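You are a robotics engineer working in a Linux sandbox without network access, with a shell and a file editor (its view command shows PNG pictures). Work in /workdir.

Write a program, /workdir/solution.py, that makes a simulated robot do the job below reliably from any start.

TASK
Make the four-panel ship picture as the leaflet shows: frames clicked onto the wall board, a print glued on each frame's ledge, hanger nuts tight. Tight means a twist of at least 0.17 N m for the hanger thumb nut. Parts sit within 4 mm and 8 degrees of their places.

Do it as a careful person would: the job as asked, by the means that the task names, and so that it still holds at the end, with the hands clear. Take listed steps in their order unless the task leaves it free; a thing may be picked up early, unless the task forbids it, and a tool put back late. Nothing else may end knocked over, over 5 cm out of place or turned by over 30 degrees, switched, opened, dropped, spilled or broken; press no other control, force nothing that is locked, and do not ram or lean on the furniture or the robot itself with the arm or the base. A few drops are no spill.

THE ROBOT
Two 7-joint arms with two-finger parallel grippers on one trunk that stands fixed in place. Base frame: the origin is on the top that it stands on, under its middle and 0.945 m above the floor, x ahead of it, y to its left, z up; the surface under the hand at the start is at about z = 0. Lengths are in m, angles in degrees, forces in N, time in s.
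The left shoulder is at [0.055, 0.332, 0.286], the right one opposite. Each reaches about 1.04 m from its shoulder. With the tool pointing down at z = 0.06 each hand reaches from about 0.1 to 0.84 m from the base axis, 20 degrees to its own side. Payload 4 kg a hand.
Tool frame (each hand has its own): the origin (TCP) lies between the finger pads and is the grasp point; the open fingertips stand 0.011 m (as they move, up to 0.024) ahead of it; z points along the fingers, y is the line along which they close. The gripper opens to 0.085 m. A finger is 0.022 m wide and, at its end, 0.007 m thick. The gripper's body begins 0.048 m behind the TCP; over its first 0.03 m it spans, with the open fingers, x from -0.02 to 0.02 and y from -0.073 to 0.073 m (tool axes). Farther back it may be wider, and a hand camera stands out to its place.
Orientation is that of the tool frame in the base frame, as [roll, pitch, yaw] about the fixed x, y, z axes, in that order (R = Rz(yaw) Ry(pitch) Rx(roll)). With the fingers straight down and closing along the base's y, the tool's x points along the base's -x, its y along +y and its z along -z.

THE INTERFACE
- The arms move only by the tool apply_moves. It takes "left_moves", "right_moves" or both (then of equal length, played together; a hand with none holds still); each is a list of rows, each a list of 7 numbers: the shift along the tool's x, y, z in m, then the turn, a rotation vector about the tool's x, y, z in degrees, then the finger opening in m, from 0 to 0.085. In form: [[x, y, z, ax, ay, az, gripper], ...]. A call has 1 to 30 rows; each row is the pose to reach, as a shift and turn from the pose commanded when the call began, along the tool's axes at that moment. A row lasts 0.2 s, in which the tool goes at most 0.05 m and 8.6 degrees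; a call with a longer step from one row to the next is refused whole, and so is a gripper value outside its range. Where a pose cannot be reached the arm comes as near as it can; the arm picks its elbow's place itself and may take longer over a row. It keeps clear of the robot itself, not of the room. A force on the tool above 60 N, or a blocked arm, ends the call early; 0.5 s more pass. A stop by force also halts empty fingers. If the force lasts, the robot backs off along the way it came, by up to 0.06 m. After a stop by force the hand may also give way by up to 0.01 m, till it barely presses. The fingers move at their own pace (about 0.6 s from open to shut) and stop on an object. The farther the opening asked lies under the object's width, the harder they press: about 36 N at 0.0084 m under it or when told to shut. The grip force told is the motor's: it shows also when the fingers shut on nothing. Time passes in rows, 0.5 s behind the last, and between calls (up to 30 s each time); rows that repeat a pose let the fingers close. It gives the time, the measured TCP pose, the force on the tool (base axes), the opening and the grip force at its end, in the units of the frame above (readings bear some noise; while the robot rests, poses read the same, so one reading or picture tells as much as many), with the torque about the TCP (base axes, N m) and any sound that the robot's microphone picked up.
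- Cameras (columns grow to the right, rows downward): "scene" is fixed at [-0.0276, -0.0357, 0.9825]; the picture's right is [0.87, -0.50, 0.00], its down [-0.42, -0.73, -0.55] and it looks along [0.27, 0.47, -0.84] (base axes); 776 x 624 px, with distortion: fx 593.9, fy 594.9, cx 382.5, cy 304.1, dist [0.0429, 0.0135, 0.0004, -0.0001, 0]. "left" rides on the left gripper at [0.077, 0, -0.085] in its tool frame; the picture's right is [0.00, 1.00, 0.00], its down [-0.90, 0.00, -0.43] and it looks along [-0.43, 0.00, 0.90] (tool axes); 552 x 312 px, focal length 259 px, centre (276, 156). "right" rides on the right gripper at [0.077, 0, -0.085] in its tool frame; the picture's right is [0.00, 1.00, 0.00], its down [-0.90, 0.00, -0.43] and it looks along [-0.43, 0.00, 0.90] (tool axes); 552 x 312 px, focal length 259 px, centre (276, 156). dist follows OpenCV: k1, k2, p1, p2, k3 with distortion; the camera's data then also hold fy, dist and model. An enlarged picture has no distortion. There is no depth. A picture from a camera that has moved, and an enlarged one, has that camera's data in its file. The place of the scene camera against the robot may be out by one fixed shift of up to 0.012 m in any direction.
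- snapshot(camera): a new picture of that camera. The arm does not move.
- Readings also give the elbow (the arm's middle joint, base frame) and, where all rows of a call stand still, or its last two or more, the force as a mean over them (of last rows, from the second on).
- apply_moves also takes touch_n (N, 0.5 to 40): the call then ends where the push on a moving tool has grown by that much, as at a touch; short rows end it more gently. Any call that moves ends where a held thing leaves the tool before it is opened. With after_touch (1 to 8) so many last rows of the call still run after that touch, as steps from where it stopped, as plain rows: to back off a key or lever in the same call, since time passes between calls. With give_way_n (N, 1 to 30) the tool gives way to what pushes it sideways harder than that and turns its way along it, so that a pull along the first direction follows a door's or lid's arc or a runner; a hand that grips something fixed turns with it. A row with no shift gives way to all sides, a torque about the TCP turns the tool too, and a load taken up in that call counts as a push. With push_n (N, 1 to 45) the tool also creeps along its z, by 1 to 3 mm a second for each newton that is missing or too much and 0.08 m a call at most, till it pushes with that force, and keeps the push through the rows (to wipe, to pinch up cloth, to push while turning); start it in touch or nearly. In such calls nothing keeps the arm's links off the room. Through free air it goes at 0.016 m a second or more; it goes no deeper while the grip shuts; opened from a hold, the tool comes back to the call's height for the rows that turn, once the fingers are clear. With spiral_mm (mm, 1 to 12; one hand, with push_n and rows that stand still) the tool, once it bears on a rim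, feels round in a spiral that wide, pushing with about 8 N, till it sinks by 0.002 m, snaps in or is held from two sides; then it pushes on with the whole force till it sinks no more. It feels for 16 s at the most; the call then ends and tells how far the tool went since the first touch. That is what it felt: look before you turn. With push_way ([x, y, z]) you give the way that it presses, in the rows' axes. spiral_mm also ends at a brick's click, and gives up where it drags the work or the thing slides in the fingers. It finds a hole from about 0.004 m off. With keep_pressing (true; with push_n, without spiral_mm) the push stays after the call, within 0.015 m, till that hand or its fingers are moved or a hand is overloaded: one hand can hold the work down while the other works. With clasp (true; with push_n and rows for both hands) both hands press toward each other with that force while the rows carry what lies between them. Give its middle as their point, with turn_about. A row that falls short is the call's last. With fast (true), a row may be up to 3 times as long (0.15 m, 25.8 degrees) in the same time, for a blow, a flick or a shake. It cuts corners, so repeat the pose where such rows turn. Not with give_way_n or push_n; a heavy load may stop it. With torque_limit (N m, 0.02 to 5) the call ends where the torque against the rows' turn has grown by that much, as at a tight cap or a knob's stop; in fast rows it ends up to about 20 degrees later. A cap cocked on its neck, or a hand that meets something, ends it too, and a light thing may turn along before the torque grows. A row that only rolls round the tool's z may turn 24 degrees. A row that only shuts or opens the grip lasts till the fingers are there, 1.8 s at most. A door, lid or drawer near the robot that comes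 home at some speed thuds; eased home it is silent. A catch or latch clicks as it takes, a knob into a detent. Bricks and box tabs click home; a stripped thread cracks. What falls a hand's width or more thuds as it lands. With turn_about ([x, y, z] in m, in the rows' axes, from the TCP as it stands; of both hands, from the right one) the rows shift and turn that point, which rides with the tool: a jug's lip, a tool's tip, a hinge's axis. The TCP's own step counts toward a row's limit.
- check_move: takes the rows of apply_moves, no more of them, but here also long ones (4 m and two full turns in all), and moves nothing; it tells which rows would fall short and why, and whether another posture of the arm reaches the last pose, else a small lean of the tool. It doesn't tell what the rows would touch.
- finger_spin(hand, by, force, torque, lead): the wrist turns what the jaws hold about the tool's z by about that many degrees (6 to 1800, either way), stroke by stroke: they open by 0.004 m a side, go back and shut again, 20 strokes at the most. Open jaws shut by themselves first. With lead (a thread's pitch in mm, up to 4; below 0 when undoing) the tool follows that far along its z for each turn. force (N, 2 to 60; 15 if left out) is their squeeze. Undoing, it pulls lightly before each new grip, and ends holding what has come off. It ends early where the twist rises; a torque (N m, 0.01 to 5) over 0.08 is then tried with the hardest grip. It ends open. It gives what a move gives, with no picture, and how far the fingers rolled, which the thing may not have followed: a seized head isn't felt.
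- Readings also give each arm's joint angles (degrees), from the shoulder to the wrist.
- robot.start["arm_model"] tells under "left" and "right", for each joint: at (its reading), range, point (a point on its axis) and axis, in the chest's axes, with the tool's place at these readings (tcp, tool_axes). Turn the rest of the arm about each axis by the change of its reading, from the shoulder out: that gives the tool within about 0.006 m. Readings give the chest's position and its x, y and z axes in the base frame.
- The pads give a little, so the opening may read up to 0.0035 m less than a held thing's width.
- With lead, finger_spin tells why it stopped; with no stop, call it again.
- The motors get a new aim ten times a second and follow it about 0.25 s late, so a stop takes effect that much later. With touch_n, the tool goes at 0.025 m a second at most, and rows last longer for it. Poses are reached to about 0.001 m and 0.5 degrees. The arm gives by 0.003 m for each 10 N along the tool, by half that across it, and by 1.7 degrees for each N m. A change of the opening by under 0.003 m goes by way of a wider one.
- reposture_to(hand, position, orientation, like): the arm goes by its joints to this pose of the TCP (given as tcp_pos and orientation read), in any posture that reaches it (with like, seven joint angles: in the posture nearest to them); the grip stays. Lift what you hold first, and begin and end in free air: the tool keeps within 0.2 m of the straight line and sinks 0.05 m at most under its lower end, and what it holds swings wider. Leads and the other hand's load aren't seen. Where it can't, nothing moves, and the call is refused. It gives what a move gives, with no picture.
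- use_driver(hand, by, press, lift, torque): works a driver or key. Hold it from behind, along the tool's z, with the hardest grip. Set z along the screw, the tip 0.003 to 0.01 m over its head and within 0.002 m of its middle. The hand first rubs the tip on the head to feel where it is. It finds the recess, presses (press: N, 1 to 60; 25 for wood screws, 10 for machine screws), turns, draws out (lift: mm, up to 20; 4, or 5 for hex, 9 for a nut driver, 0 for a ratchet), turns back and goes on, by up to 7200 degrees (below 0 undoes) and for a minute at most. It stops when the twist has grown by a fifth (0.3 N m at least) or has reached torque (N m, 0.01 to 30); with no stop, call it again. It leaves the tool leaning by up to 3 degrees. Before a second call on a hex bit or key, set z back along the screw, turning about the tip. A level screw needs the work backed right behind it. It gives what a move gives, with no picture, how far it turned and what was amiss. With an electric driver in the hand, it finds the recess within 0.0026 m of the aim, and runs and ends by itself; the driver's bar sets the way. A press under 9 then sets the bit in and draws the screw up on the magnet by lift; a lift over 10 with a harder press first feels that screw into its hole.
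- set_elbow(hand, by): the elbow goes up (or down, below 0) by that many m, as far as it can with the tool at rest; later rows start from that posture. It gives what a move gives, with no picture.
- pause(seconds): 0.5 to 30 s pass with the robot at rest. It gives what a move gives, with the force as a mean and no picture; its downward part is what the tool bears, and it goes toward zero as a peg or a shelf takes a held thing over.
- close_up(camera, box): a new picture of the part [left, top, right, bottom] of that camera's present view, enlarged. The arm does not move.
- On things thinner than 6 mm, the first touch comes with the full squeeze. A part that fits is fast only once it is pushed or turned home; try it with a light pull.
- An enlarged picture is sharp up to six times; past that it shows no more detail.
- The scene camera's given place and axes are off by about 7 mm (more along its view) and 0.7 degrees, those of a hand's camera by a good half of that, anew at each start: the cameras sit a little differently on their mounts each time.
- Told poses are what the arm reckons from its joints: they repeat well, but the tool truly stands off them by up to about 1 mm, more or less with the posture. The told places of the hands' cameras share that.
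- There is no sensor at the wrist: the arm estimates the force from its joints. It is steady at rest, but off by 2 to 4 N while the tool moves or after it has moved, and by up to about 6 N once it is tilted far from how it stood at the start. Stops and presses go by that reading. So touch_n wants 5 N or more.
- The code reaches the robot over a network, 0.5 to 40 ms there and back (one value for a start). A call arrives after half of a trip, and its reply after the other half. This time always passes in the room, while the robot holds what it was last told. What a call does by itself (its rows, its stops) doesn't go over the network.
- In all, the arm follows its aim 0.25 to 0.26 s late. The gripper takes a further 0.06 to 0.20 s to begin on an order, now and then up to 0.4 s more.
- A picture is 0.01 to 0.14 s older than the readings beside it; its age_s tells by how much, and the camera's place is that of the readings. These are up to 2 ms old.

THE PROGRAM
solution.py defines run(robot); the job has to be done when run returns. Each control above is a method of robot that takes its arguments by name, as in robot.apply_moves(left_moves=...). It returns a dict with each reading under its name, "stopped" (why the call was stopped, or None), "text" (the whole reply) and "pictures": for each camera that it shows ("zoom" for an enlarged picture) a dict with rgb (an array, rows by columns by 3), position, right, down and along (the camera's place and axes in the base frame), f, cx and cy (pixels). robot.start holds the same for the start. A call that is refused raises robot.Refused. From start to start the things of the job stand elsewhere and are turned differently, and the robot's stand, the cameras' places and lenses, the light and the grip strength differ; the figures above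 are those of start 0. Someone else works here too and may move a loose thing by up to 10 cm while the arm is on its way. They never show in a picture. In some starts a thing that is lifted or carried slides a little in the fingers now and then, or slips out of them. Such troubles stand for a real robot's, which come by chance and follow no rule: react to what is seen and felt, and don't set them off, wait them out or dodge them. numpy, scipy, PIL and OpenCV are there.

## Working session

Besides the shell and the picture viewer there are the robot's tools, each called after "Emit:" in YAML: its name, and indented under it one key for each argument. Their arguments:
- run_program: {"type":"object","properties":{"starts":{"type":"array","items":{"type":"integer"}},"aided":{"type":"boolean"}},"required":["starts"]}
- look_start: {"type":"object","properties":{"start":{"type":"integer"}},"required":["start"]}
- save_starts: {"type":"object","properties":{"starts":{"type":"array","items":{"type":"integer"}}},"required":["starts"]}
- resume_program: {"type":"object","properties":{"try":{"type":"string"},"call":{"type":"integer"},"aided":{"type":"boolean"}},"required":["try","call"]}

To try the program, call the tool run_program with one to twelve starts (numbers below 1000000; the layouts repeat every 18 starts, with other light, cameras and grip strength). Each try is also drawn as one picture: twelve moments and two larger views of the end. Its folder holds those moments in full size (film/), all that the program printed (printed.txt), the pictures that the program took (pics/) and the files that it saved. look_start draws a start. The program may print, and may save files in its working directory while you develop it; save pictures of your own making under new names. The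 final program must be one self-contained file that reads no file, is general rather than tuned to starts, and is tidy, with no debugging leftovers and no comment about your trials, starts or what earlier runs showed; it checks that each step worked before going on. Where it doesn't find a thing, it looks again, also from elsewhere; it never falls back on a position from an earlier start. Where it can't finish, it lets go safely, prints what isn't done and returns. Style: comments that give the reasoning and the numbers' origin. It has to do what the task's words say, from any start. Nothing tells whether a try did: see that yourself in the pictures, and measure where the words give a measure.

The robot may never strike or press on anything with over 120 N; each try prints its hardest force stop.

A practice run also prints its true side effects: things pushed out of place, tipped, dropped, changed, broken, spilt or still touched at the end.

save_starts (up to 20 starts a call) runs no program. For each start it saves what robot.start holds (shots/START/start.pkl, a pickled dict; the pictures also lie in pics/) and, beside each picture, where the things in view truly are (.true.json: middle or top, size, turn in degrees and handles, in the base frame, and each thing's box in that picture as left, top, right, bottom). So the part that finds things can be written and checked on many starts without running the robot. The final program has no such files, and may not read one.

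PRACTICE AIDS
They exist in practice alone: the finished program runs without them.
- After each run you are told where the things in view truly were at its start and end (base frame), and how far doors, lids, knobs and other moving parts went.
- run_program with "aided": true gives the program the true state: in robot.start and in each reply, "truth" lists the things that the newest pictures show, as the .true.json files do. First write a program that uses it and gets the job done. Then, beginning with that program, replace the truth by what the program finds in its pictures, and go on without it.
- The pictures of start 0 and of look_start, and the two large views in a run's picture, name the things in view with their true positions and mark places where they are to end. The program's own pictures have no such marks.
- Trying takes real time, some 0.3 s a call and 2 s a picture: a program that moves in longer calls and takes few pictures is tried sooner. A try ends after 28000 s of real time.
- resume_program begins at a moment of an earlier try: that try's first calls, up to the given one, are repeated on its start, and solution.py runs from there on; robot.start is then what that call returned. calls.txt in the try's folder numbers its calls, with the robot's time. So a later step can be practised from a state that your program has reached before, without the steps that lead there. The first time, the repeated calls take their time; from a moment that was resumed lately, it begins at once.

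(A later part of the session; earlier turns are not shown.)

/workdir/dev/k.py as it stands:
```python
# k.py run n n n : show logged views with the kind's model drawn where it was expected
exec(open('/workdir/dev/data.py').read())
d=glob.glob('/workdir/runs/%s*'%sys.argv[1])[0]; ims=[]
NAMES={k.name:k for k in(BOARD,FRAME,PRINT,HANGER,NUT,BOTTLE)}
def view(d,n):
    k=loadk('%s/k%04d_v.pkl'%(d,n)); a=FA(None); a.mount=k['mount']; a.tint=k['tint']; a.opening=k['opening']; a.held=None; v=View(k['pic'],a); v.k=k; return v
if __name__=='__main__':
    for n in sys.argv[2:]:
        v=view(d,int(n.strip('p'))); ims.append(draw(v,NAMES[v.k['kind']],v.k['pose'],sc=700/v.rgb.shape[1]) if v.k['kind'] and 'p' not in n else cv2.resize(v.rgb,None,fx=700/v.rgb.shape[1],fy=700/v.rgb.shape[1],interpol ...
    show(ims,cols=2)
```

```bash
cd /workdir; cat dev/v.sh dev/l.sh; dev/v.sh 042_start202 11 12 260 | head -150
```

```text
#!/bin/bash
# v.sh run from to [width] : log between STEP from and STEP to, tidied
d=$(ls -d /workdir/runs/$1* | head -1); awk -v a=$2 -v b=$3 '/^STEP/{on=($2>=a&&$2<=b)} on' $d/log.txt | grep -v "repost dq=[0-9]* *p.*\] $\|snapshot\|close_up" | sed "s/ q=\[[^]]*\]//; s/[\"']stopped in row [0-9]* ([a-z]* hand): the force on the tool changed by as much.*/TOUCH/; s/stopped in row/row/; s/apply_ //; s/-0\.0,/0,/g; s/ 0\.0,/ 0,/g; s/\[0\.0,/[0,/; s/{'touch_n': \([0-9]*\)}/T\1/; s/, /,/g" | cut -c1-${4:-200}
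#!/bin/bash
# l.sh run from to [width]: log between call numbers, terse
d=$(ls -d /workdir/runs/$1* | head -1); awk -v a=$2 -v b=$3 '/^  #/{n=substr($1,2)+0} n>=a&&n<=b' $d/log.txt | grep -av "snapshot\|close_up\|~fit" | sed "s/ q=\[[^]]*\]//; s/'head pan,tilt: \[[^]]*\]',* *//; s/ \[\]$//; s/[\"']stopped in row [0-9]* ([a-z]* hand): the force on the tool changed by as much.*/TOUCH/; s/stopped in row/row/; s/apply_ //; s/-0\.0,/0,/g; s/ 0\.0,/ 0,/g; s/\[0\.0,/[0,/; s/{'touch_n': \([0-9]*\)}/T\1/; s/'push_way': \[[^]]*\]//; s/ tz=[-0-9.]*//; s/; the commanded pose.*//; s/, /,/g" | grep -av "repost dq=[0-9]* *p=.*gf=[0-9.]* *$" | uniq | cut -c1-${4:-170}
STEP 11 glue on the wave print call 449 t 930
    ~<genexpr> board n=750 share=0.82/0.56 d=[1.1,0.9,0.0] r=[0,0,-0.1] | vs truth [1.2,-0.2,-8.0] yaw 0.3 tilt 0/0
    ~<genexpr> board n=750 share=0.82/0.57 d=[1.0,0.9,0.0] r=[0,0,-0.1] | vs truth [1.2,-0.1,-8.0] yaw 0.3 tilt 0/0
  #452 l t=935 1r[0,0,0,0,0,0,70.0]  p=[321.2,502.1,264.7] f=[-0.5,-0.9,0.5] w=69.9 gf=0.1 tz=0.02 
    ~board_by_mark frame n=272 share=0.84/0.60 d=[-0.2,-2.2,-0.3] r=[-0.2,0.2,0.3] | vs truth [-0.3,-0.5,-0.3] yaw 0.6 tilt 0/0
    ~pick wave print at [0.236,0.049,0.02] left cost 20 tilt 12 final True
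  #455 l t=944 1r[0,0,0,0,0,0,70.0]  p=[254.1,367.5,106.0] f=[2.3,-0.3,0.3] w=70.5 gf=0.0 tz=-0.07 
  #458 l t=949 1r[0.2,-0.1,0,0,0,0,70.0]  p=[253.1,50.0,110.9] f=[1.5,-0.2,0.3] w=69.9 gf=0.0 tz=-0.04 
    ~reach_for print n=122 share=0.90/0.73 d=[-0.3,-0.8,-1.6] r=[0.1,-0.4,0.4] | vs truth [-0.6,-0.5,-2.2] yaw -0.0 tilt 0/0
  #460 l t=950 2r[0.3,0.5,49.9,0,0,0,70.0]  p=[242.8,49.5,61.5] f=[2.2,-0.6,0.8] w=69.9 gf=0.1 tz=0.11 
    ~reach_for print n=122 share=0.93/0.69 d=[-0.1,0,-0.7] r=[0,-0.2,0.1] | vs truth [0.1,-0.4,-1.4] yaw 0.0 tilt 0/0
  #462 l t=953 8r[0.2,-0.1,30.0,0,0,0,70.0] T6 p=[236.9,49.0,31.9] f=[-0.3,-0.1,1.8] w=69.9 gf=0.1 tz=0.2 
  #463 l t=954 1r[0,0,0,0,0,0,54.0]  p=[237.0,49.0,32.0] f=[0,-0.6,2.2] w=58.0 gf=9.5 tz=0.18 
  #464 l t=955 3r[-12.5,0,-58.7,0,0,0,54.0]  p=[237.3,49.0,92.3] f=[0.8,2.1,-1.1] w=58.0 gf=9.2 tz=0.08 
  #465 l t=958 repost dq=0  p=[241.9,204.4,172.2] f=[-0.5,-1.5,0.0] w=54.1 gf=0.0 tz=0.0 ['stopped (left hand): the held thing left the tool; the commanded pose is now the measured one']
PRINT glue on the wave print: the left arm was stopped: stopped (left hand): the held thing left the tool; the commanded pose is now the measured one
  #466 l t=959 4r[0,0,0,0,0,0,54.0]  p=[241.8,204.4,172.2] f=[0.1,-1.2,0.0] w=54.1 gf=0.0 tz=0.03 
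  #467 r t=961 4r[0,0,0,0,0,0,70.0]  p=[155.3,-590.3,368.5] f=[0.1,0.8,0.3] w=70.5 gf=0.0 tz=0.01 
    ~<genexpr> board n=587 share=0.84/0.58 d=[0.8,-1.7,0.0] r=[0,0,-0.3] | vs truth [-0.5,-0.9,-8.0] yaw 0.0 tilt 0/0
    ~<genexpr> board n=581 share=0.79/0.53 d=[1.3,0.9,0.0] r=[0,0,-0.4] | vs truth [2.1,-1.4,-8.0] yaw -0.2 tilt 0/0
    ~seek wave print [0.241,0.204,0.002]
    ~inspect wave print from [241,204,2] True | vs truth [-0.5,-0.6,-0.3] yaw 0.6 tilt 15/15
PRINT glue on the wave print: the wave print is out of reach
Traceback (most recent call last):
  File "solution.py",line 1627,in attempt
    how(*args)
    ~~~^^^^^^^
  File "solution.py",line 1780,in mount
    arm = self.offer(part,places)
  File "solution.py",line 1720,in offer
    plan = self.make_ready(part,self.board.pose @ places)
  File "solution.py",line 1554,in make_ready
    raise OutOfReach("the %s is out of reach" % thing.name)
<run_path>.OutOfReach: the wave print is out of reach

  #473 l t=978 4r[0,0,0,0,0,0,54.0]  p=[241.2,152.8,99.9] f=[1.2,0.9,0.2] w=54.1 gf=0.1 tz=-0.08 
  #474 r t=979 4r[0,0,0,0,0,0,70.0]  p=[155.3,-590.3,368.5] f=[0.0,2.0,0.6] w=70.5 gf=0.0 tz=0.16 
    ~pick glue bottle at [0.346,0.244,0.062] left cost 15 tilt 60 final True
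  #475 l t=982 1r[0,0,0,0,0,0,70.0]  p=[241.3,152.8,99.9] f=[1.4,0.6,-0.3] w=69.9 gf=0.1 tz=-0.1 
  #477 l t=985 1r[0.1,0.3,0,0,0,0,70.0]  p=[324.3,179.0,100.3] f=[1.4,2.0,1.2] w=69.9 gf=0.1 tz=-0.05 
    ~reach_for glue bottle n=248 share=0.70/0.52 d=[0.7,-0.8,0.6] r=[0.4,-0.2,0.0] | vs truth [-0.1,-0.6,0.1] yaw -0.2 tilt 0/0
  #479 l t=989 20r[-0.3,-0.9,79.5,-1.5,0,0.9,70.0] T6 p=[345.0,244.5,60.3] f=[0.6,1.3,0.7] w=69.9 gf=0.0 tz=0.13 
  #480 l t=990 1r[0,0,0,0,0,0,32.5]  p=[345.0,244.8,60.4] f=[0.2,1.1,1.8] w=37.7 gf=13.7 tz=0.08 
  #481 l t=992 3r[52.0,0,-30.0,0,0,0,32.5]  p=[344.5,244.2,119.9] f=[0.9,1.2,-1.1] w=37.7 gf=14.3 tz=0.18 
  #485 l t=1003 20r[-69.1,0.5,40.0,0,0,0,32.5] T6 p=[339.9,837.3,60.5] f=[0.7,2.1,2.8] w=37.7 gf=14.0 tz=0.37 [TOUCH
  #486 l t=1004 1r[0,0,0,0,0,0,70.0]  p=[339.9,837.3,60.5] f=[0.7,2.1,2.1] w=70.5 gf=0.1 tz=0.37 
  #487 l t=1006 3r[0,0,-80.0,0,0,0,70.0]  p=[358.1,769.9,100.4] f=[0.1,3.8,1.1] w=70.5 gf=0.0 tz=0.28 
    ~seek glue bottle [0.34,0.836,0.062]
    ~inspect glue bottle from [340,836,62] True | vs truth [-0.3,0.1,-0.5] yaw -0.1 tilt 0/0
    ~<genexpr> board n=779 share=0.82/0.59 d=[-0.8,1.5,0.0] r=[0,0,0.3] | vs truth [1.0,-0.1,-8.0] yaw 0.3 tilt 0/0
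    ~<genexpr> board n=807 share=0.82/0.60 d=[-0.7,1.5,0.0] r=[0,0,0.2] | vs truth [1.0,-0.3,-8.0] yaw 0.3 tilt 0/0
PRINT glue on the wave print: the wave print is out of reach
Traceback (most recent call last):
  File "solution.py",line 1627,in attempt
    how(*args)
    ~~~^^^^^^^
  File "solution.py",line 1778,in mount
    self.make_ready(part,self.board.pose @ places)
    ~~~~~~~~~~~~~~~^^^^^^^^^^^^^^^^^^^^^^^^^^^^^^^^
  File "solution.py",line 1554,in make_ready
    raise OutOfReach("the %s is out of reach" % thing.name)
<run_path>.OutOfReach: the wave print is out of reach

  #493 l t=1022 4r[0,0,0,0,0,0,70.0]  p=[320.8,499.9,264.7] f=[1.1,0.1,0.9] w=70.5 gf=0.0 tz=0.04 
  #494 r t=1023 4r[0,0,0,0,0,0,70.0]  p=[155.4,-590.3,368.5] f=[0.4,0.4,0.5] w=70.5 gf=0.0 tz=-0.08 
    ~<genexpr> board n=978 share=0.86/0.59 d=[-0.2,0,0.0] r=[0,0,0.0] | vs truth [1.0,0,-8.0] yaw 0.3 tilt 0/0
    ~<genexpr> board n=978 share=0.86/0.59 d=[-0.2,0,0.0] r=[0,0,0.0] | vs truth [1.0,0,-8.0] yaw 0.3 tilt 0/0
PRINT glue on the wave print: the wave print is out of reach
Traceback (most recent call last):
  File "solution.py",line 1627,in attempt
    how(*args)
    ~~~^^^^^^^
  File "solution.py",line 1778,in mount
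    self.make_ready(part,self.board.pose @ places)
    ~~~~~~~~~~~~~~~^^^^^^^^^^^^^^^^^^^^^^^^^^^^^^^^
  File "solution.py",line 1554,in make_ready
    raise OutOfReach("the %s is out of reach" % thing.name)
<run_path>.OutOfReach: the wave print is out of reach

  #497 l t=1029 4r[0,0,0,0,0,0,70.0]  p=[321.5,500.7,264.8] f=[0.4,-1.2,1.0] w=70.5 gf=0.0 tz=-0.09 
  #498 r t=1030 4r[0,0,0,0,0,0,70.0]  p=[155.4,-590.3,368.5] f=[-0.2,0.5,1.0] w=70.5 gf=0.0 tz=-0.12 
    ~<genexpr> board n=965 share=0.83/0.58 d=[0.1,-0.1,0.0] r=[0,0,-0.0] | vs truth [0.9,-0.1,-8.0] yaw 0.3 tilt 0/0
    ~<genexpr> board n=971 share=0.83/0.58 d=[0.1,-0.1,0.0] r=[0,0,-0.0] | vs truth [0.9,-0.1,-8.0] yaw 0.3 tilt 0/0
PRINT glue on the wave print: the wave print is out of reach
Traceback (most recent call last):
  File "solution.py",line 1627,in attempt
    how(*args)
    ~~~^^^^^^^
  File "solution.py",line 1778,in mount
    self.make_ready(part,self.board.pose @ places)
    ~~~~~~~~~~~~~~~^^^^^^^^^^^^^^^^^^^^^^^^^^^^^^^^
  File "solution.py",line 1554,in make_ready
    raise OutOfReach("the %s is out of reach" % thing.name)
<run_path>.OutOfReach: the wave print is out of reach

  #501 l t=1038 4r[0,0,0,0,0,0,70.0]  p=[321.5,500.7,264.8] f=[0.3,-1.1,0.6] w=70.5 gf=0.2 tz=-0.22 
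  #502 r t=1039 4r[0,0,0,0,0,0,70.0]  p=[155.4,-590.3,368.5] f=[-0.2,0.6,0.7] w=70.5 gf=0.0 tz=-0.16 
    ~<genexpr> board n=963 share=0.83/0.58 d=[0.1,0,0.0] r=[0,0,0.0] | vs truth [0.9,-0.2,-8.0] yaw 0.3 tilt 0/0
    ~<genexpr> board n=968 share=0.83/0.58 d=[0,0,0.0] r=[0.0,0,0.0] | vs truth [0.9,-0.1,-8.0] yaw 0.3 tilt 0/0
PRINT glue on the wave print: the wave print is out of reach
Traceback (most recent call last):
  File "solution.py",line 1627,in attempt
    how(*args)
    ~~~^^^^^^^
  File "solution.py",line 1778,in mount
    self.make_ready(part,self.board.pose @ places)
    ~~~~~~~~~~~~~~~^^^^^^^^^^^^^^^^^^^^^^^^^^^^^^^^
  File "solution.py",line 1554,in make_ready
    raise OutOfReach("the %s is out of reach" % thing.name)
<run_path>.OutOfReach: the wave print is out of reach

  #505 l t=1045 4r[0,0,0,0,0,0,70.0]  p=[321.5,500.7,264.8] f=[-0.1,0.1,1.3] w=70.5 gf=0.0 tz=-0.08 
  #506 r t=1046 4r[0,0,0,0,0,0,70.0]  p=[155.4,-590.3,368.5] f=[0.3,1.0,0.8] w=70.5 gf=0.1 tz=-0.18 
    ~<genexpr> board n=963 share=0.82/0.57 d=[0,-0.1,0.0] r=[0,0,-0.0] | vs truth [0.9,-0.1,-8.0] yaw 0.3 tilt 0/0
    ~<genexpr> board n=971 share=0.82/0.57 d=[0,-0.1,0.0] r=[0,0,-0.0] | vs truth [0.9,-0.1,-8.0] yaw 0.3 tilt 0/0
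PRINT glue on the wave print: the wave print is out of reach
Traceback (most recent call last):
  File "solution.py",line 1627,in attempt
    how(*args)
    ~~~^^^^^^^
  File "solution.py",line 1778,in mount
    self.make_ready(part,self.board.pose @ places)
    ~~~~~~~~~~~~~~~^^^^^^^^^^^^^^^^^^^^^^^^^^^^^^^^
  File "solution.py",line 1554,in make_ready
    raise OutOfReach("the %s is out of reach" % thing.name)
<run_path>.OutOfReach: the wave print is out of reach

  #509 l t=1053 4r[0,0,0,0,0,0,70.0]  p=[321.5,500.7,264.8] f=[-0.8,-0.5,0.5] w=70.5 gf=0.1 tz=-0.09 
  #510 r t=1055 4r[0,0,0,0,0,0,70.0]  p=[155.4,-590.3,368.5] f=[-0.1,0.7,0.0] w=70.5 gf=0.1 tz=-0.15 
    ~<genexpr> board n=962 share=0.82/0.57 d=[0.1,0.1,0.0] r=[0,0,0.0] | vs truth [1.0,-0.2,-8.0] yaw 0.3 tilt 0/0
    ~<genexpr> board n=967 share=0.82/0.57 d=[0,0.1,0.0] r=[0.0,0,0.0] | vs truth [1.0,-0.1,-8.0] yaw 0.3 tilt 0/0
PRINT glue on the wave print: the wave print is out of reach
Traceback (most recent call last):
  File "solution.py",line 1627,in attempt
    how(*args)
    ~~~^^^^^^^
  File "solution.py",line 1778,in mount
    self.make_ready(part,self.board.pose @ places)
    ~~~~~~~~~~~~~~~^^^^^^^^^^^^^^^^^^^^^^^^^^^^^^^^
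  File "solution.py",line 1554,in make_ready
    raise OutOfReach("the %s is out of reach" % thing.name)
<run_path>.OutOfReach: the wave print is out of reach

FAILED
  #513 l t=1061 4r[0,0,0,0,0,0,70.0]  p=[321.5,500.7,264.8] f=[-0.4,-1.1,0.4] w=70.5 gf=0.1 tz=-0.09 
  #514 r t=1062 4r[0,0,0,0,0,0,70.0]  p=[155.4,-590.3,368.5] f=[1.2,1.3,-1.0] w=70.5 gf=0.0 tz=-0.15 
    ~on board: [('rock',-134,-18,34,1,0),('bow',-45,-18,34,0,0),('stern',44,-18,34,0,0),('box',-45,-18,25,0,0),('box',44,-18,25,0,0),('box',-134,-18,25,-180,0),('box',133,-18,25,-180,0)]
END 11 20
```

```bash
cd /workdir; ls runs/042_start202; ls runs/042_start202/pics | tail -20; cat dev/kk.py; cat dev/st.py; grep -a "TRUTH" runs/042_start202/log.txt | tail -1 | cut -c1-2500
```

```text
calls.txt
film
film.png
k0004_v.pkl
k0006_v.pkl
k0008_v.pkl
k0010_v.pkl
k0012_v.pkl
k0015_v.pkl
k0017_v.pkl
k0019_v.pkl
k0022_v.pkl
k0024_v.pkl
k0030_v.pkl
k0032_v.pkl
k0034_v.pkl
k0038_v.pkl
k0040_v.pkl
k0042_v.pkl
k0048_v.pkl
k0052_v.pkl
k0054_v.pkl
k0060_v.pkl
k0066_v.pkl
k0069_v.pkl
k0073_v.pkl
k0075_v.pkl
k0080_v.pkl
k0087_v.pkl
k0090_v.pkl
k0094_v.pkl
k0096_v.pkl
k0101_v.pkl
k0107_v.pkl
k0110_v.pkl
k0115_v.pkl
k0117_v.pkl
k0124_v.pkl
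k0130_v.pkl
k0133_v.pkl
k0135_v.pkl
k0137_v.pkl
k0139_v.pkl
k0146_v.pkl
k0165_v.pkl
k0185_v.pkl
k0187_v.pkl
k0207_v.pkl
k0227_v.pkl
k0229_v.pkl
k0235_v.pkl
k0241_v.pkl
k0243_v.pkl
k0250_v.pkl
k0256_v.pkl
k0276_v.pkl
k0279_v.pkl
k0284_v.pkl
k0286_v.pkl
k0293_v.pkl
k0300_v.pkl
k0320_v.pkl
k0327_v.pkl
k0345_v.pkl
k0365_v.pkl
k0367_v.pkl
k0387_v.pkl
k0405_v.pkl
k0409_v.pkl
k0412_v.pkl
k0417_v.pkl
k0419_v.pkl
k0425_v.pkl
k0431_v.pkl
k0451_v.pkl
k0454_v.pkl
k0459_v.pkl
k0461_v.pkl
k0469_v.pkl
k0472_v.pkl
k0478_v.pkl
k0490_v.pkl
k0492_v.pkl
k0496_v.pkl
k0500_v.pkl
k0504_v.pkl
k0508_v.pkl
k0512_v.pkl
log.txt
pics
printed.txt
solution.py
state00_call0.pkl
state01_call40.pkl
state02_call64.pkl
state03_call85.pkl
state04_call105.pkl
state05_call128.pkl
state06_call256.pkl
state07_call274.pkl
state08_call300.pkl
state09_call318.pkl
state10_call431.pkl
state11_call449.pkl
truth.json
520_zoom.json
520_zoom.png
526_zoom.json
526_zoom.png
539_zoom.json
539_zoom.png
541_zoom.json
541_zoom.png
545_zoom.json
545_zoom.png
549_zoom.json
549_zoom.png
553_zoom.json
553_zoom.png
557_zoom.json
557_zoom.png
561_zoom.json
561_zoom.png
567_scene.json
567_scene.png
# kk.py name run:n run:n ... : views (gamma) with true pose drawn; suffix p = plain
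import sys; A=sys.argv[1:]; sys.argv=['','035']
exec(open('/workdir/dev/k.py').read().split("if __name__")[0])
for a in A[1:]:
    r,n=a.split(':'); v=view(glob.glob('/workdir/runs/%s*'%r)[0],int(n.strip('pg'))); v.rgb=255*(v.rgb/255)**.6; sc=760/v.rgb.shape[1]
    if 'p' in n: ims.append(cv2.resize(v.rgb,None,fx=sc,fy=sc,interpolation=cv2.INTER_CUBIC)); continue
    c=[u for u in v.k['truth'] if A[0] in u['name']]; p=v.k['pose'] if v.k['pose'] is not None else v.tool
    u=min(c,key=lambda u:norm(u['centre']-p[:3,3])); kind=KIND[u['name']]; P=p if 'g' in n else tpose(u)
    if kind is BOARD: P[2,3]=.007
    ims.append(draw(v,kind,P,sc=sc))
show(ims,cols=2)
# load a state file offline: job,i = state('038_start156',17)
import glob,sys,types,pickle,os
src=''.join(open(f).read() for f in sorted(glob.glob('/workdir/src/[0-9]*.py')))
exec(compile(src,'src','exec'))
np.set_printoptions(precision=3,suppress=True,linewidth=200)
KINDS=dict(BOARD=BOARD,FRAME=FRAME,PRINT=PRINT,HANGER=HANGER,NUT=NUT,BOTTLE=BOTTLE,HANGER_REST=HANGER_REST,PRINT_REST=PRINT_REST,LEAFLET=LEAFLET,PRINT_BACK=PRINT_BACK,STUD=STUD,MOUNTED_FRAME=MOUNTED_FRAME)
class Un(pickle.Unpickler):
    def persistent_load(s,k): return framed(k[1]) if type(k) is tuple else None if k=='robot' else KINDS.get(k) or globals()[k]
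    def find_class(s,m,n): return globals()[n] if 'run_path' in m else super().find_class(m,n)
def state(run,i):
    f=glob.glob('/workdir/runs/%s/state%02d_*.pkl'%(run,i))[0]
    return Un(open(f,'rb')).load()[0]
```

```bash
cd /workdir; cat src/20_kin.py src/15_parts.py
```

```text
# ---------------------------------------------------------------- kinematics and room

def tip_ahead(opening):
    """How far the fingertips stand ahead of the TCP: they swing on 57 mm links."""
    return np.sqrt(0.0571 ** 2 - (opening / 2 - 0.0049) ** 2) - 0.0327


class Chain:
    """One arm's joints. Stretched upright, their axes alternate between z and y."""

    ELBOWS = np.array([0.0, -20, 20, -45, 45, -70, 70])  # third-joint angles to choose from

    def __init__(self, start, side):
        model = start["arm_model"][side]
        points = np.vstack([model["point"], model["tcp"]]) + start["chest position"]
        axes = np.array(model["axis"], float)
        for i in range(7):
            back = Rotation.from_rotvec(-model["at"][i] * axes[i] / norm(axes[i]), degrees=True)
            points[i + 1:] = points[i] + back.apply(points[i + 1:] - points[i])
            axes[i:] = back.apply(axes[i:])
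        self.signs = np.sign(axes.sum(axis=1))
        self.limits = np.array(model["range"], float)
        self.foot = points[0]
        self.links = np.diff(points, axis=0)

    def forward(self, joints):
        """Places of the joints (n, 7, 3) and poses of the tool (n, 4, 4)."""
        joints = np.atleast_2d(joints)
        pose, places = shift(*self.foot)[None].repeat(len(joints), 0), []
        for i in range(7):
            places.append(pose[:, :3, 3])
            pose = pose @ turn("zy"[i % 2], self.signs[i] * joints[:, i]) @ shift(*self.links[i])
        return np.stack(places, 1), pose @ turn("z", 180)

    def solve(self, poses, elbow, flip):
        """Joint angles for tool poses, given the third joint and the wrist's sense (+1 or -1).

        Closed form: the distance of the wrist fixes joint 4, its direction joints 1 and 2, and
        what is left of the turn joints 5 to 7. All three arguments broadcast; NaN is no reach.
        """
        upper, fore = self.links[1:3, 2].sum(), self.links[3:5, 2].sum()
        a, b = self.links[0:2, 1].sum(), self.links[2:4, 1].sum()  # sideways steps in the arm
        wrist = poses[..., :3, 3] - poses[..., :3, 2] * self.links[5:, 2].sum()
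        x, y, z = np.moveaxis(wrist - self.foot - UP * self.links[0, 2], -1, 0)
        t3 = np.radians(elbow * self.signs[2])
        rest = x * x + y * y + z * z - a * a - b * b - upper ** 2 - fore ** 2 - 2 * a * b * np.cos(t3)
        u, v = 2 * upper * fore, 2 * a * fore * np.sin(t3)
        with np.errstate(invalid="ignore"):
            t4 = np.arctan2(v, u) + np.arccos(rest / np.hypot(u, v))
            vx = fore * np.sin(t4) * np.cos(t3) - b * np.sin(t3)
            vy = fore * np.sin(t4) * np.sin(t3) + b * np.cos(t3) + a
            out = np.sqrt(x * x + y * y - vy * vy)
        t2 = np.arctan2(out, z) - np.arctan2(vx, upper + fore * np.cos(t4))
        t1 = np.arctan2(y, x) - np.arctan2(vy, out)
        first = np.degrees(np.broadcast_arrays(t1, t2, t3, t4))
        arm = turn("z", first[0]) @ turn("y", first[1]) @ turn("z", first[2]) @ turn("y", first[3])
        w = np.swapaxes(arm[..., :3, :3], -1, -2) @ (poses @ turn("z", 180))[..., :3, :3]
        last = np.degrees(np.broadcast_arrays(
            np.arctan2(flip * w[..., 1, 2], flip * w[..., 0, 2]),
            flip * np.arccos(np.clip(w[..., 2, 2], -1, 1)),
            np.arctan2(flip * w[..., 2, 1], -flip * w[..., 2, 0])))
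        return wrap(np.stack(np.broadcast_arrays(*first, *last), -1) * self.signs)

    def slack(self, joints):
        """Degrees to the nearest stop; a nearly stretched elbow or wrist counts as one."""
        room = np.minimum(joints - self.limits[:, 0], self.limits[:, 1] - joints).min(-1)
        stretched = np.minimum(joints[..., 3] - 15, np.abs(joints[..., 5]) - 8)
        return np.nan_to_num(np.minimum(room, stretched), nan=-1.0)


# The arm is covered with balls, rows of (x, y, z, radius). Six each lie along upper arm and
# forearm; those of wrist, gripper body and cameras are in the tool frame.
FOOT_RADIUS = 0.048
LINK_RADII = [0.052, 0.046, 0.046, 0.048, 0.055, 0.068, 0.055, 0.044, 0.042, 0.042, 0.05, 0.056]
HAND_BALLS = np.array([
    [0, 0, -0.26, 0.044], [0, 0, -0.21, 0.042], [0, 0, -0.16, 0.042], [0, 0, -0.12, 0.043],
    [0, 0, -0.085, 0.039], [0.052, 0.026, -0.155, 0.026], [0.052, -0.026, -0.155, 0.026],
    [0.05, 0, -0.11, 0.02], [0.083, 0, -0.096, 0.024]])
BODY_BALLS = len(LINK_RADII) + len(HAND_BALLS)  # all further ones are fingers or what they hold
NO_LOAD = np.empty((0, 4))


def hand_balls(opening, load=NO_LOAD):
    half, tip = opening / 2, tip_ahead(opening)
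    finger = [[0, 0.03 + 0.55 * half, -0.055, 0.022], [0, half + 0.012, tip - 0.048, 0.017],
              [0, half + 0.004, tip - 0.024, 0.011]]
    finger += [[x, half + 0.0035, tip - 0.004, 0.004] for x in (-0.007, 0, 0.007)]
    return np.vstack([HAND_BALLS, finger, np.multiply(finger, [1, -1, 1, 1]), load])


def fingertips(tools, *openings):
    """Corners of the fingers' ends, for one tool pose or several."""
    corners = [[x, side * (opening / 2 + y), tip_ahead(opening), 1] for opening in openings
               for x in (-0.011, 0.011) for y in (0, 0.007) for side in (1, -1)]
    return (corners @ np.swapaxes(tools, -1, -2))[..., :3]


def box_balls(pose, size):
    """Balls that roughly fill a box."""
    radius = max(min(size) / 2, 0.008)
    rows = [np.linspace(-1, 1, int(s / 0.04) + 2) * (s - radius) / 2 if s > 2.1 * radius else [0] for s in size]
    return np.array([[*carry(pose, point), radius] for point in itertools.product(*rows)])


def to_segment(points, a, b):
    a, b = np.asarray(a, float), np.asarray(b, float)
    along = np.clip(((points - a) * (b - a)).sum(-1) / ((b - a) ** 2).sum(-1), 0, 1)
    return norm(points - a - along[..., None] * (b - a))


def to_box(points, pose, size):
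    beyond = np.abs(carry(inverse(pose), points)) - np.divide(size, 2)
    return norm(np.maximum(beyond, 0)) + np.minimum(beyond.max(-1), 0)


class Room:
    """What the arms have to keep clear of."""

    CLUTTER = 0.04  # no flat thing on the bench stands higher: a frame on the board is 0.036

    def __init__(self):
        self.leaflet = None  # middle of its foot, x pointing to the wall behind it
        self.things = []
        self.arms = []

    def over(self, thing, pose):
        """The things that reach higher than this one does at that pose, and so may hide a part of it."""
        return [t for t in self.things if t is not thing and t.top > pose[2, 3] + thing.kind.rise(pose)]

    def under(self, thing, pose):
        """The thing, and all that lies lower than it does at that pose."""
        return [t for t in self.things if t is thing or t.top < pose[2, 3] - thing.kind.rise(pose) + 0.002]

    def distance(self, points, skip):
        """From points to the wall, the leaflets, the robot's mast and the standing bottle."""
        # Until the leaflet is seen, it may stand anywhere along a wall that is close by.
        foot = shift(0.39) if self.leaflet is None else self.leaflet
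        x, y, z = np.moveaxis(carry(inverse(foot), points), -1, 0)
        # The sheet, 0.42 wide, leans back at 62 degrees up to 0.265; its stand reaches 0.193 back
        # to the wall. The leaflet of the next job begins 0.8 to the right.
        beside = -1.0 if self.leaflet is None else np.minimum(np.abs(y) - 0.212, y + 0.8)
        found = np.maximum(np.maximum(0.475 * z - 0.88 * x, z - 0.268), beside)
        found = np.minimum(found, foot[0, 3] + 0.195 - points[..., 0])
        if self.leaflet is not None:
            found = np.minimum(found, 1.0 - y)  # the side wall
        for a, b, radius in (([0.06, 0, 0.09], [-0.08, 0, 0.07], 0.05),
                             ([0, 0, 0.1], [-0.25, 0, 0.95], 0.04),
                             ([-0.15, -0.05, 0.95], [-0.15, 0.05, 0.95], 0.13)):
            found = np.minimum(found, to_segment(points, a, b) - radius)
        for thing in self.things:
            if thing.size[2] > self.CLUTTER and thing not in skip:
                found = np.minimum(found, to_box(points, thing.pose, thing.size))
        return found

    def clearance(self, arm, joints, balls, working=False, skip=()):
        """Least free distance for each posture.

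        On the way the whole arm has to stay over the clutter. When working, fingers and load may go
        down between the things; those in skip are the ones that they are meant to touch.
        """
        places, tool = arm.chain.forward(joints)
        along = np.linspace(0, 1, 7)[1:, None]
        links = [places[:, None, i] + along * (places[:, None, i + 2] - places[:, None, i])
                 for i in (1, 3)]
        hand = balls[:, :3] @ np.swapaxes(tool[:, :3, :3], 1, 2) + tool[:, None, :3, 3]
        points = np.concatenate(links + [hand], 1)
        radii = np.r_[LINK_RADII, balls[:, 3]]
        found = self.distance(points, skip)
        for other in self.arms:
            if other is arm:
                column = to_segment(hand, arm.chain.foot * [1, 1, 0], places[0, 1]) - FOOT_RADIUS
                upper = to_segment(hand, places[:, None, 1], places[:, None, 3]) - 0.055
                found[:, len(LINK_RADII):] = np.minimum(found[:, len(LINK_RADII):],
                                                        np.minimum(column, upper))
            else:  # an arm in skip is going to be parked by then
                for a, b, radius in other.capsules(other.home if other in skip else other.joints):
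                    found = np.minimum(found, to_segment(points, a, b) - radius)
        if not working:
            return (np.minimum(found, points[..., 2] - self.CLUTTER) - radii).min(1)
        found[:, :BODY_BALLS] = np.minimum(found, points[..., 2] - 0.015)[:, :BODY_BALLS]
        for thing in self.things:
            if thing not in skip:
                # Next to low things, whose places are well known, 8 mm less room will do.
                near = to_box(hand, thing.pose, thing.size) + 0.008
                found[:, len(LINK_RADII):] = np.minimum(found[:, len(LINK_RADII):], near)
        return (found - radii).min(1)


# ---------------------------------------------------------------- the parts

def rectangle(width, length, x=0.0, y=0.0):
    return np.array([[-1, -1], [1, -1], [1, 1], [-1, 1]]) * [width / 2, length / 2] + [x, y]


def circle(diameter, x=0.0, y=0.0, corners=20):
    angle = np.linspace(0, 2 * np.pi, corners, endpoint=False)
    return np.c_[np.cos(angle), np.sin(angle)] * diameter / 2 + [x, y]


def ramp(value, low, high):
    return np.clip((value - low) / (high - low), 0, 1)


class Kind:
    """A sort of thing: its box, its edges and its colour.

    loops are (corners, top, foot), heights over the underside; the first is the outline, the others
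    are of another colour; steps are loops within one colour. A hole's corners run clockwise. foot is
    None where only the top edge shows. colour rates pixels by (red - green) and (green - blue), both as parts of the brightness,
    and by the brightness; the bench is (0, 0, 1). The thing looks the same every period degrees.
    """

    def __init__(self, name, size, period=180, colour=None, loops=(), steps=(), rests_at=0.0,
                 faintest=0.02, blur=0.0003):
        self.name, self.size, self.period, self.colour = name, np.array(size), period, colour
        self.loops = loops or [(rectangle(*size[:2]), size[2], 0.0)]
        self.discs = [self.loops[0], *steps]
        self.rests_at = rests_at  # height of its underside as it is laid out
        self.faintest = faintest  # the least contrast that counts as an edge
        self.blur = blur  # the most that a search may blur it: close edges bear little, grain and pictures need much
        self.radius = norm(self.size[:2]) / 2
        samples = []  # points on the edges; the edge's direction; the way to the side face's other edge
        for corners, top, foot in [*self.loops, *steps]:
            for a, b in zip(corners, np.roll(corners, -1, 0)):
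                along = np.r_[b - a, 0] / norm(b - a)
                count = int(norm(b - a) / np.clip(self.radius / 20, 0.0015, 0.005)) + 1
                for part in (np.arange(count) + 1) / (count + 1):
                    for z, other in [(top, top)] if foot is None else [(top, foot), (foot, top)]:
                        samples.append([[*(a + part * (b - a)), z - size[2] / 2], along, UP * (other - z)])
        self.points, self.tangents, self.sides = np.swapaxes(samples, 0, 1)

    def rise(self, pose):
        """How high its middle is over what it lies on; the measure that stands most nearly upright counts."""
        return self.size[np.abs(pose[2, :3]).argmax()] / 2

    def edges(self, eye, focal):
        """Points, directions and worth of the edges seen from eye. The two of a thin side face run together."""
        sight = eye - self.points
        facing = (np.cross(self.tangents, UP) * sight).sum(1) / norm(sight)
        side = facing * norm(self.sides) * focal / norm(sight)  # its width in pixels
        seen = (side > 0.6) | (self.sides[:, 2] <= 0)
        return self.points[seen], self.tangents[seen], np.where((side > 0.6) & (side < 2.5), 0.25, 1)[seen]


class Knob(Kind):
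    """A thing of stacked discs that may be seen from any side; its last loop is the bore."""

    def edges(self, eye, focal):
        sight = self.points + np.arange(0.0005, 0.03, 0.001)[:, None, None] * (eye - self.points) / norm(eye)
        out, up = norm(sight[..., :2]), sight[..., 2] + self.size[2] / 2
        inside = [(out < 0.96 * norm(corners[0])) & (foot < up) & (up < top) for corners, top, foot in self.discs]
        seen = ~np.any(inside, (0, 1))
        return self.points[seen], self.tangents[seen], np.ones(seen.sum())


class Round(Kind):
    """A thing of upright round pieces, each given by its y and the (radius, height) of its corners."""

    def __init__(self, name, size, pieces, colour=None, loops=()):
        super().__init__(name, size, 1, colour, loops, blur=0.01)
        angle = np.radians(np.arange(0, 360, 10))
        outward = np.c_[np.cos(angle), np.sin(angle), 0 * angle]
        self.skins = []  # grids of points and their normals
        for y, piece in pieces:
            piece, rings = np.array(piece) - [0, size[2] / 2], []
            slopes = np.r_[-np.pi / 2, -np.arctan2(*np.diff(piece, axis=0).T), np.pi / 2]
            for i, corner in enumerate(piece):
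                rings += [(*corner, slope) for slope in np.linspace(slopes[i], slopes[i + 1], 4)]
                if i + 1 < len(piece):
                    count = int(norm(piece[i + 1] - corner) / 0.002)
                    rings += [(*p, slopes[i + 1]) for p in np.linspace(corner, piece[i + 1], count + 2)[1:-1]]
            radius, z, slope = np.array(rings).T[:, :, None, None]
            self.skins.append((radius * outward + z * UP + [0, y, 0], np.cos(slope) * outward + np.sin(slope) * UP))

    def edges(self, eye, focal):
        """Its outline is where the skin turns away from the eye."""
        points, tangents = [], []
        for skin, normals in self.skins:
            facing = (normals * (eye - skin)).sum(-1)
            turns = (facing * np.roll(facing, 1, 1) < 0) | (facing * np.vstack([facing[:1], facing[:-1]]) < 0)
            points.append(skin[turns])
            tangents.append(np.cross(normals[turns], eye - skin[turns]))
        points, tangents = np.vstack(points), np.vstack(tangents)
        sight = points + np.arange(0.005, 0.1, 0.005)[:, None, None] * (eye - points) / norm(eye - points)[:, None]
        inside = (norm(sight[..., :2]) < self.size[0] / 2 - 0.002) & (np.abs(sight[..., 2] + 0.023) < 0.037)
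        seen = ~inside.any(0)  # the body hides what lies behind it
        return points[seen], tangents[seen] / norm(tangents[seen])[:, None], np.ones(seen.sum())


def wooden(red, yellow, bright):
    return ramp(red + yellow, 0.1, 0.26)


def brassy(red, yellow, bright):
    return ramp(yellow, 0.22, 0.45)


def printed(red, yellow, bright):
    """The prints are blue all over, but for the red ship."""
    return np.maximum(ramp(-yellow, 0.03, 0.13), ramp(red - yellow, 0.1, 0.3))


# All sizes are measured on the parts; a frame's outline lies under a chamfer of 1.5 mm.
# The board's x runs along its row of frames, its y to the edge
# with the studs; each frame clicks over two clips.
SLOTS = (np.arange(4) - 1.5) * 0.089
SLOT_Y = -0.018
CLIPS = list(itertools.product(SLOTS, (SLOT_Y - 0.0505, SLOT_Y + 0.0505)))
STUDS = (-0.12, 0.12)
STUD_Y = 0.0905
BOARD = Kind("board", (0.37, 0.2, 0.014), 360, wooden,
             [(rectangle(0.37, 0.2), 0.014, 0.0)] + [(rectangle(0.0443, 0.0183, *at), 0.0197, 0.014) for at in CLIPS],
             faintest=0.035, blur=0.01)  # its grain has faint edges everywhere
FRAME = Kind("frame", (0.073, 0.148, 0.022), 180, lambda red, yellow, bright: ramp(-red - yellow, 0.06, 0.24),
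             [(rectangle(0.073, 0.148), 0.0205, 0.0), (rectangle(0.045, 0.12)[::-1], 0.017, 0.0)],
             [(rectangle(0.061, 0.136)[::-1], 0.022, 0.017)])
# On the board, the clips hide the foot of a frame's window. Their own edges, unlike the rim's, have no doubles.
MOUNTED_FRAME = Kind("frame", FRAME.size, 180, FRAME.colour, [FRAME.loops[0], (*FRAME.loops[1][:2], None)]
                     + [(rectangle(0.0443, 0.0183, 0, y), 0.0057, None) for y in (-0.0505, 0.0505)])
PRINT = Kind("print", (0.058, 0.133, 0.005), 180, printed, rests_at=0.018, blur=0.01)
PRINT_BACK = Kind("print", PRINT.size, 180, wooden, rests_at=0.01, blur=0.01)  # one that has fallen on its face
HANGER = Kind("hanger", (0.022, 0.052, 0.004), 360, brassy, [(rectangle(0.0214, 0.0514), 0.004, 0.0)] + [
    (circle(d + 0.0002, 0, y)[::-1], 0.004, 0.0) for d, y in ((0.009, 0.017), (0.0075, -0.004), (0.0056, -0.018))])
NUT = Knob("nut", (0.025, 0.025, 0.014), 30, brassy,  # a head on a collar
           [(circle(0.0252, corners=12), 0.014, 0.004), (circle(0.0065)[::-1], 0.014, 0.0)],
           [(circle(0.0135), 0.004, 0.0)])
BOTTLE = Round("glue bottle", (0.038, 0.038, 0.125),
               [(0, [(0.0165, 0), (0.019, 0.003), (0.019, 0.072), (0.0165, 0.079), (0.011, 0.085)]),
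                (0, [(0.0099, 0.0857), (0.0099, 0.0955), (0.0041, 0.1), (0.0015, 0.126)])],
               lambda red, yellow, bright: ramp(-yellow, 0.15, 0.33),  # it is found by its violet cap
               [(circle(0.019), 0.095, None), (circle(0.038), 0.075, 0.0)])
STUD = Round("stud", (0.006, 0.032, 0.016),  # with the pin beside it
             [(0, [(0.003, 0), (0.003, 0.0148), (0.0018, 0.016)]),
              (-0.014, [(0.002, 0), (0.002, 0.003), (0.0012, 0.0038)])])
HANGER_REST = Kind("hanger rest", (0.024, 0.15, 0.01), 180, wooden, blur=0.01)
PRINT_REST = Kind("print rest", (0.082, 0.157, 0.008), 180, wooden)  # the share of its base under one print
LEAFLET = Kind("leaflet", (0.3, 0.42, 0.002), blur=0.01)
LEAFLET_FOOT = Kind("leaflet", (0.03, 0.42, 0.006), 180,  # the white strip along its lower edge
                    lambda red, yellow, bright: ramp(-red - yellow, 0.02, 0.09) * ramp(bright, 0.6, 0.9))
LEAN = turn("y", -62) @ shift(0.15)  # from the middle of the leaflet's foot to that of its sheet


class Thing:
    """Something on the bench; its pose is that of the middle of its box."""

    def __init__(self, kind, pose, name=None):
        self.kind, self.pose, self.size, self.name = kind, pose, kind.size, name or kind.name
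        self.doubtful = kind in (HANGER, PRINT)  # needs a close look; from afar their ends look alike
        self.eyes = []  # where it was looked at from: a look that is repeated is taken from elsewhere
        self.snags = []  # where fingertips were stopped on their way to it
        self.motifs = Counter()  # of a print: how many views showed which
        self.marks = []  # of a print: points of its picture, and their looks, from each close view

    def identify(self, view, votes=1):
        """Names a print after what most views of it have shown, and turns its pose to have y to the sky."""
        if self.kind is PRINT and not self.marks:
            motif, self.pose = view.motif(self.pose)
            self.motifs[motif] += votes
            self.name = self.motifs.most_common(1)[0][0]

    def learn(self, view):
        if self.kind is PRINT and len(self.marks) < 3:
            self.marks.append(view.marks(self.pose))

    @property
    def traceable(self):
        return self.kind is PRINT and bool(self.marks)

    @property
    def foot(self):
        return self.pose[2, 3] - self.kind.rise(self.pose)

    @property
    def top(self):
        return self.pose[2, 3] + self.kind.rise(self.pose)
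```

```bash
cd /workdir; OMP_NUM_THREADS=1 python dev/kk.py wave 042_start202:472p 042_start202:469p; cat runs/042_start202/truth.json | head -c 3000
```

```text
[{"name": "wall board", "centre": [0.268, 0.5, 0.015], "size": [0.37, 0.2, 0.03], "yaw": -90.0, "tilt": 0, "foot_top_z": [0.0, 0.03]}, {"name": "rock print", "centre": [0.395, 0.146, 0.021], "size": [0.058, 0.133, 0.005], "yaw": -87.0, "tilt": 0, "foot_top_z": [0.018, 0.023]}, {"name": "bow print", "centre": [0.232, 0.139, 0.021], "size": [0.058, 0.133, 0.005], "yaw": -87.0, "tilt": 0, "foot_top_z": [0.018, 0.023]}, {"name": "stern print", "centre": [0.399, 0.057, 0.021], "size": [0.058, 0.133, 0.005], "yaw": -87.0, "tilt": 0, "foot_top_z": [0.018, 0.023]}, {"name": "wave print", "centre": [0.236, 0.049, 0.021], "size": [0.058, 0.133, 0.005], "yaw": -87.0, "tilt": 0, "foot_top_z": [0.018, 0.023]}, {"name": "brass wall hanger", "centre": [0.107, 0.683, 0.002], "size": [0.022, 0.052, 0.004], "yaw": 120.0, "tilt": 0, "foot_top_z": [0.0, 0.004]}, {"name": "brass wall hanger", "centre": [0.1, 0.978, 0.002], "size": [0.022, 0.052, 0.004], "yaw": -106.0, "tilt": 0, "foot_top_z": [0.0, 0.004]}, {"name": "small box frame", "centre": [0.058, 0.783, 0.011], "size": [0.073, 0.148, 0.022], "yaw": -86.0, "tilt": 0, "foot_top_z": [0.0, 0.022]}, {"name": "small box frame", "centre": [0.149, 0.884, 0.011], "size": [0.073, 0.148, 0.022], "yaw": -91.0, "tilt": 0, "foot_top_z": [0.0, 0.022]}, {"name": "small box frame", "centre": [0.416, 0.806, 0.011], "size": [0.073, 0.148, 0.022], "yaw": 85.0, "tilt": 0, "foot_top_z": [0.0, 0.022]}, {"name": "small box frame", "centre": [0.372, 0.947, 0.011], "size": [0.073, 0.148, 0.022], "yaw": -113.0, "tilt": 0, "foot_top_z": [0.0, 0.022]}, {"name": "hanger thumb nut", "centre": [0.05, 0.476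, 0.007], "size": [0.025, 0.025, 0.014], "yaw": -96.0, "tilt": 0, "foot_top_z": [0.0, 0.014]}, {"name": "hanger thumb nut", "centre": [0.234, 0.254, 0.007], "size": [0.025, 0.025, 0.014], "yaw": -53.0, "tilt": 0, "foot_top_z": [0.0, 0.014]}, {"name": "ship picture leaflet", "centre": [0.491, 0.495, 0.133], "size": [0.42, 0.193, 0.265], "yaw": -90.0, "tilt": 0, "foot_top_z": [0.0, 0.265]}, {"name": "hanger rest", "centre": [0.27, 0.732, 0.005], "size": [0.15, 0.024, 0.01], "yaw": 0.0, "tilt": 0, "foot_top_z": [0.0, 0.01]}, {"name": "small glue bottle", "centre": [0.346, 0.243, 0.063], "size": [0.038, 0.038, 0.125], "yaw": -98.0, "tilt": 0, "foot_top_z": [0.0, 0.125]}, {"name": "print rest", "centre": [0.315, 0.098, 0.009], "size": [0.17, 0.32, 0.018], "yaw": -87.0, "tilt": 0, "foot_top_z": [0.0, 0.018]}, {"name": "long walnut moulding", "centre": [0.315, -0.139, 0.011], "size": [0.229, 0.03, 0.022], "yaw": 0.0, "tilt": 0, "foot_top_z": [0.0, 0.022]}]
```

View /workdir/v/m.png

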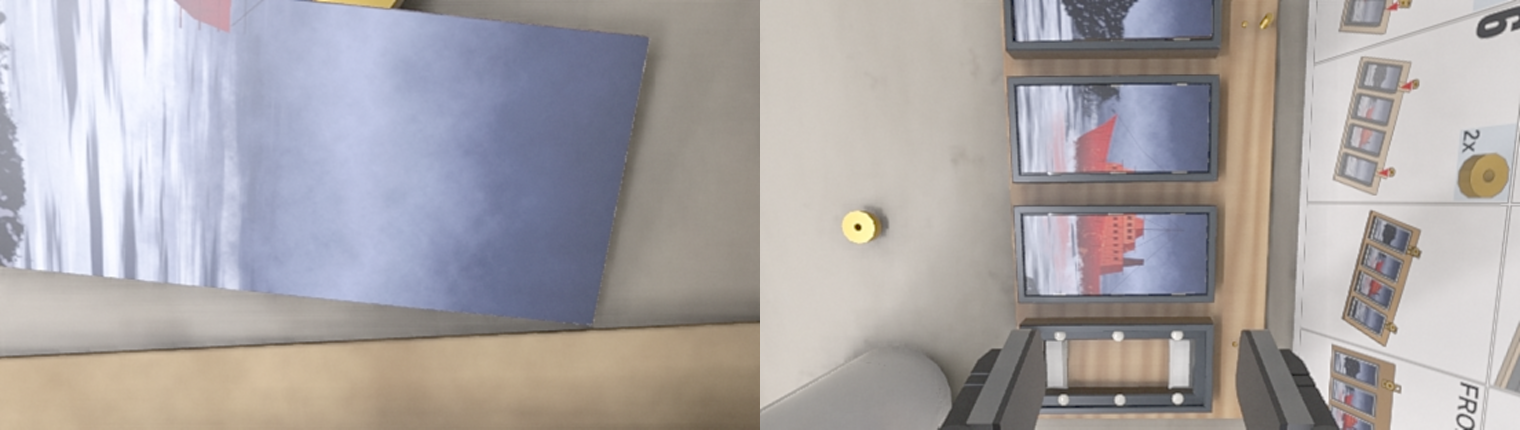

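```bash
cd /workdir; grep -a "^STEP\|^PRINT\|~seek board\|~inspect board" runs/042_start213/log.txt | cut -c1-160 | head -60; grep -a "board n=" runs/042_start213/log.txt | awk '{print $1,$4,$5,$6}' | tr '\n' ';' | cut -c1-100
```

```text
STEP 0 look the bench over call 0 t 0
STEP 1 click on frame 1 call 38 t 0
STEP 2 click on frame 2 call 64 t 195
STEP 3 click on frame 3 call 88 t 229
STEP 4 click on frame 4 call 110 t 270
STEP 5 glue on the rock print call 137 t 319
STEP 6 press the rock print call 260 t 0
STEP 7 glue on the bow print call 278 t 593
STEP 8 press the bow print call 304 t 0
STEP 9 glue on the stern print call 322 t 663
STEP 10 press the stern print call 438 t 0
STEP 11 glue on the wave print call 456 t 928
STEP 12 press the wave print call 484 t 0
STEP 13 put on hanger 1 call 502 t 1004
STEP 14 put on hanger 2 call 533 t 0
PRINT put on hanger 2: the hanger has slipped
    ~seek board [0.319, 0.489, 0.007]
    ~inspect board from [319, 489, 7] False | vs truth [257.8, -337.6, -8.0] yaw -28.2 tilt 0/0
    ~inspect board from [60, 831, 7] True | vs truth [2.1, -1.4, -8.0] yaw -0.5 tilt 0/0
STEP 15 put on nut 1 call 588 t 0
STEP 16 tighten nut 1 call 613 t 0
STEP 17 put on nut 2 call 717 t 1396
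PRINT put on nut 2: the left arm was stopped: stopped (left hand): the held thing left the tool; the commanded pose is now the measured one
STEP 18 tighten nut 2 call 770 t 0
STEP 19 leave the glue in its place call 875 t 1690
~<genexpr> share=0.94/0.72 d=[-1.0, -0.8,;~<genexpr> share=0.94/0.72 d=[-1.0, -0.8,;~board_by_mark s
```

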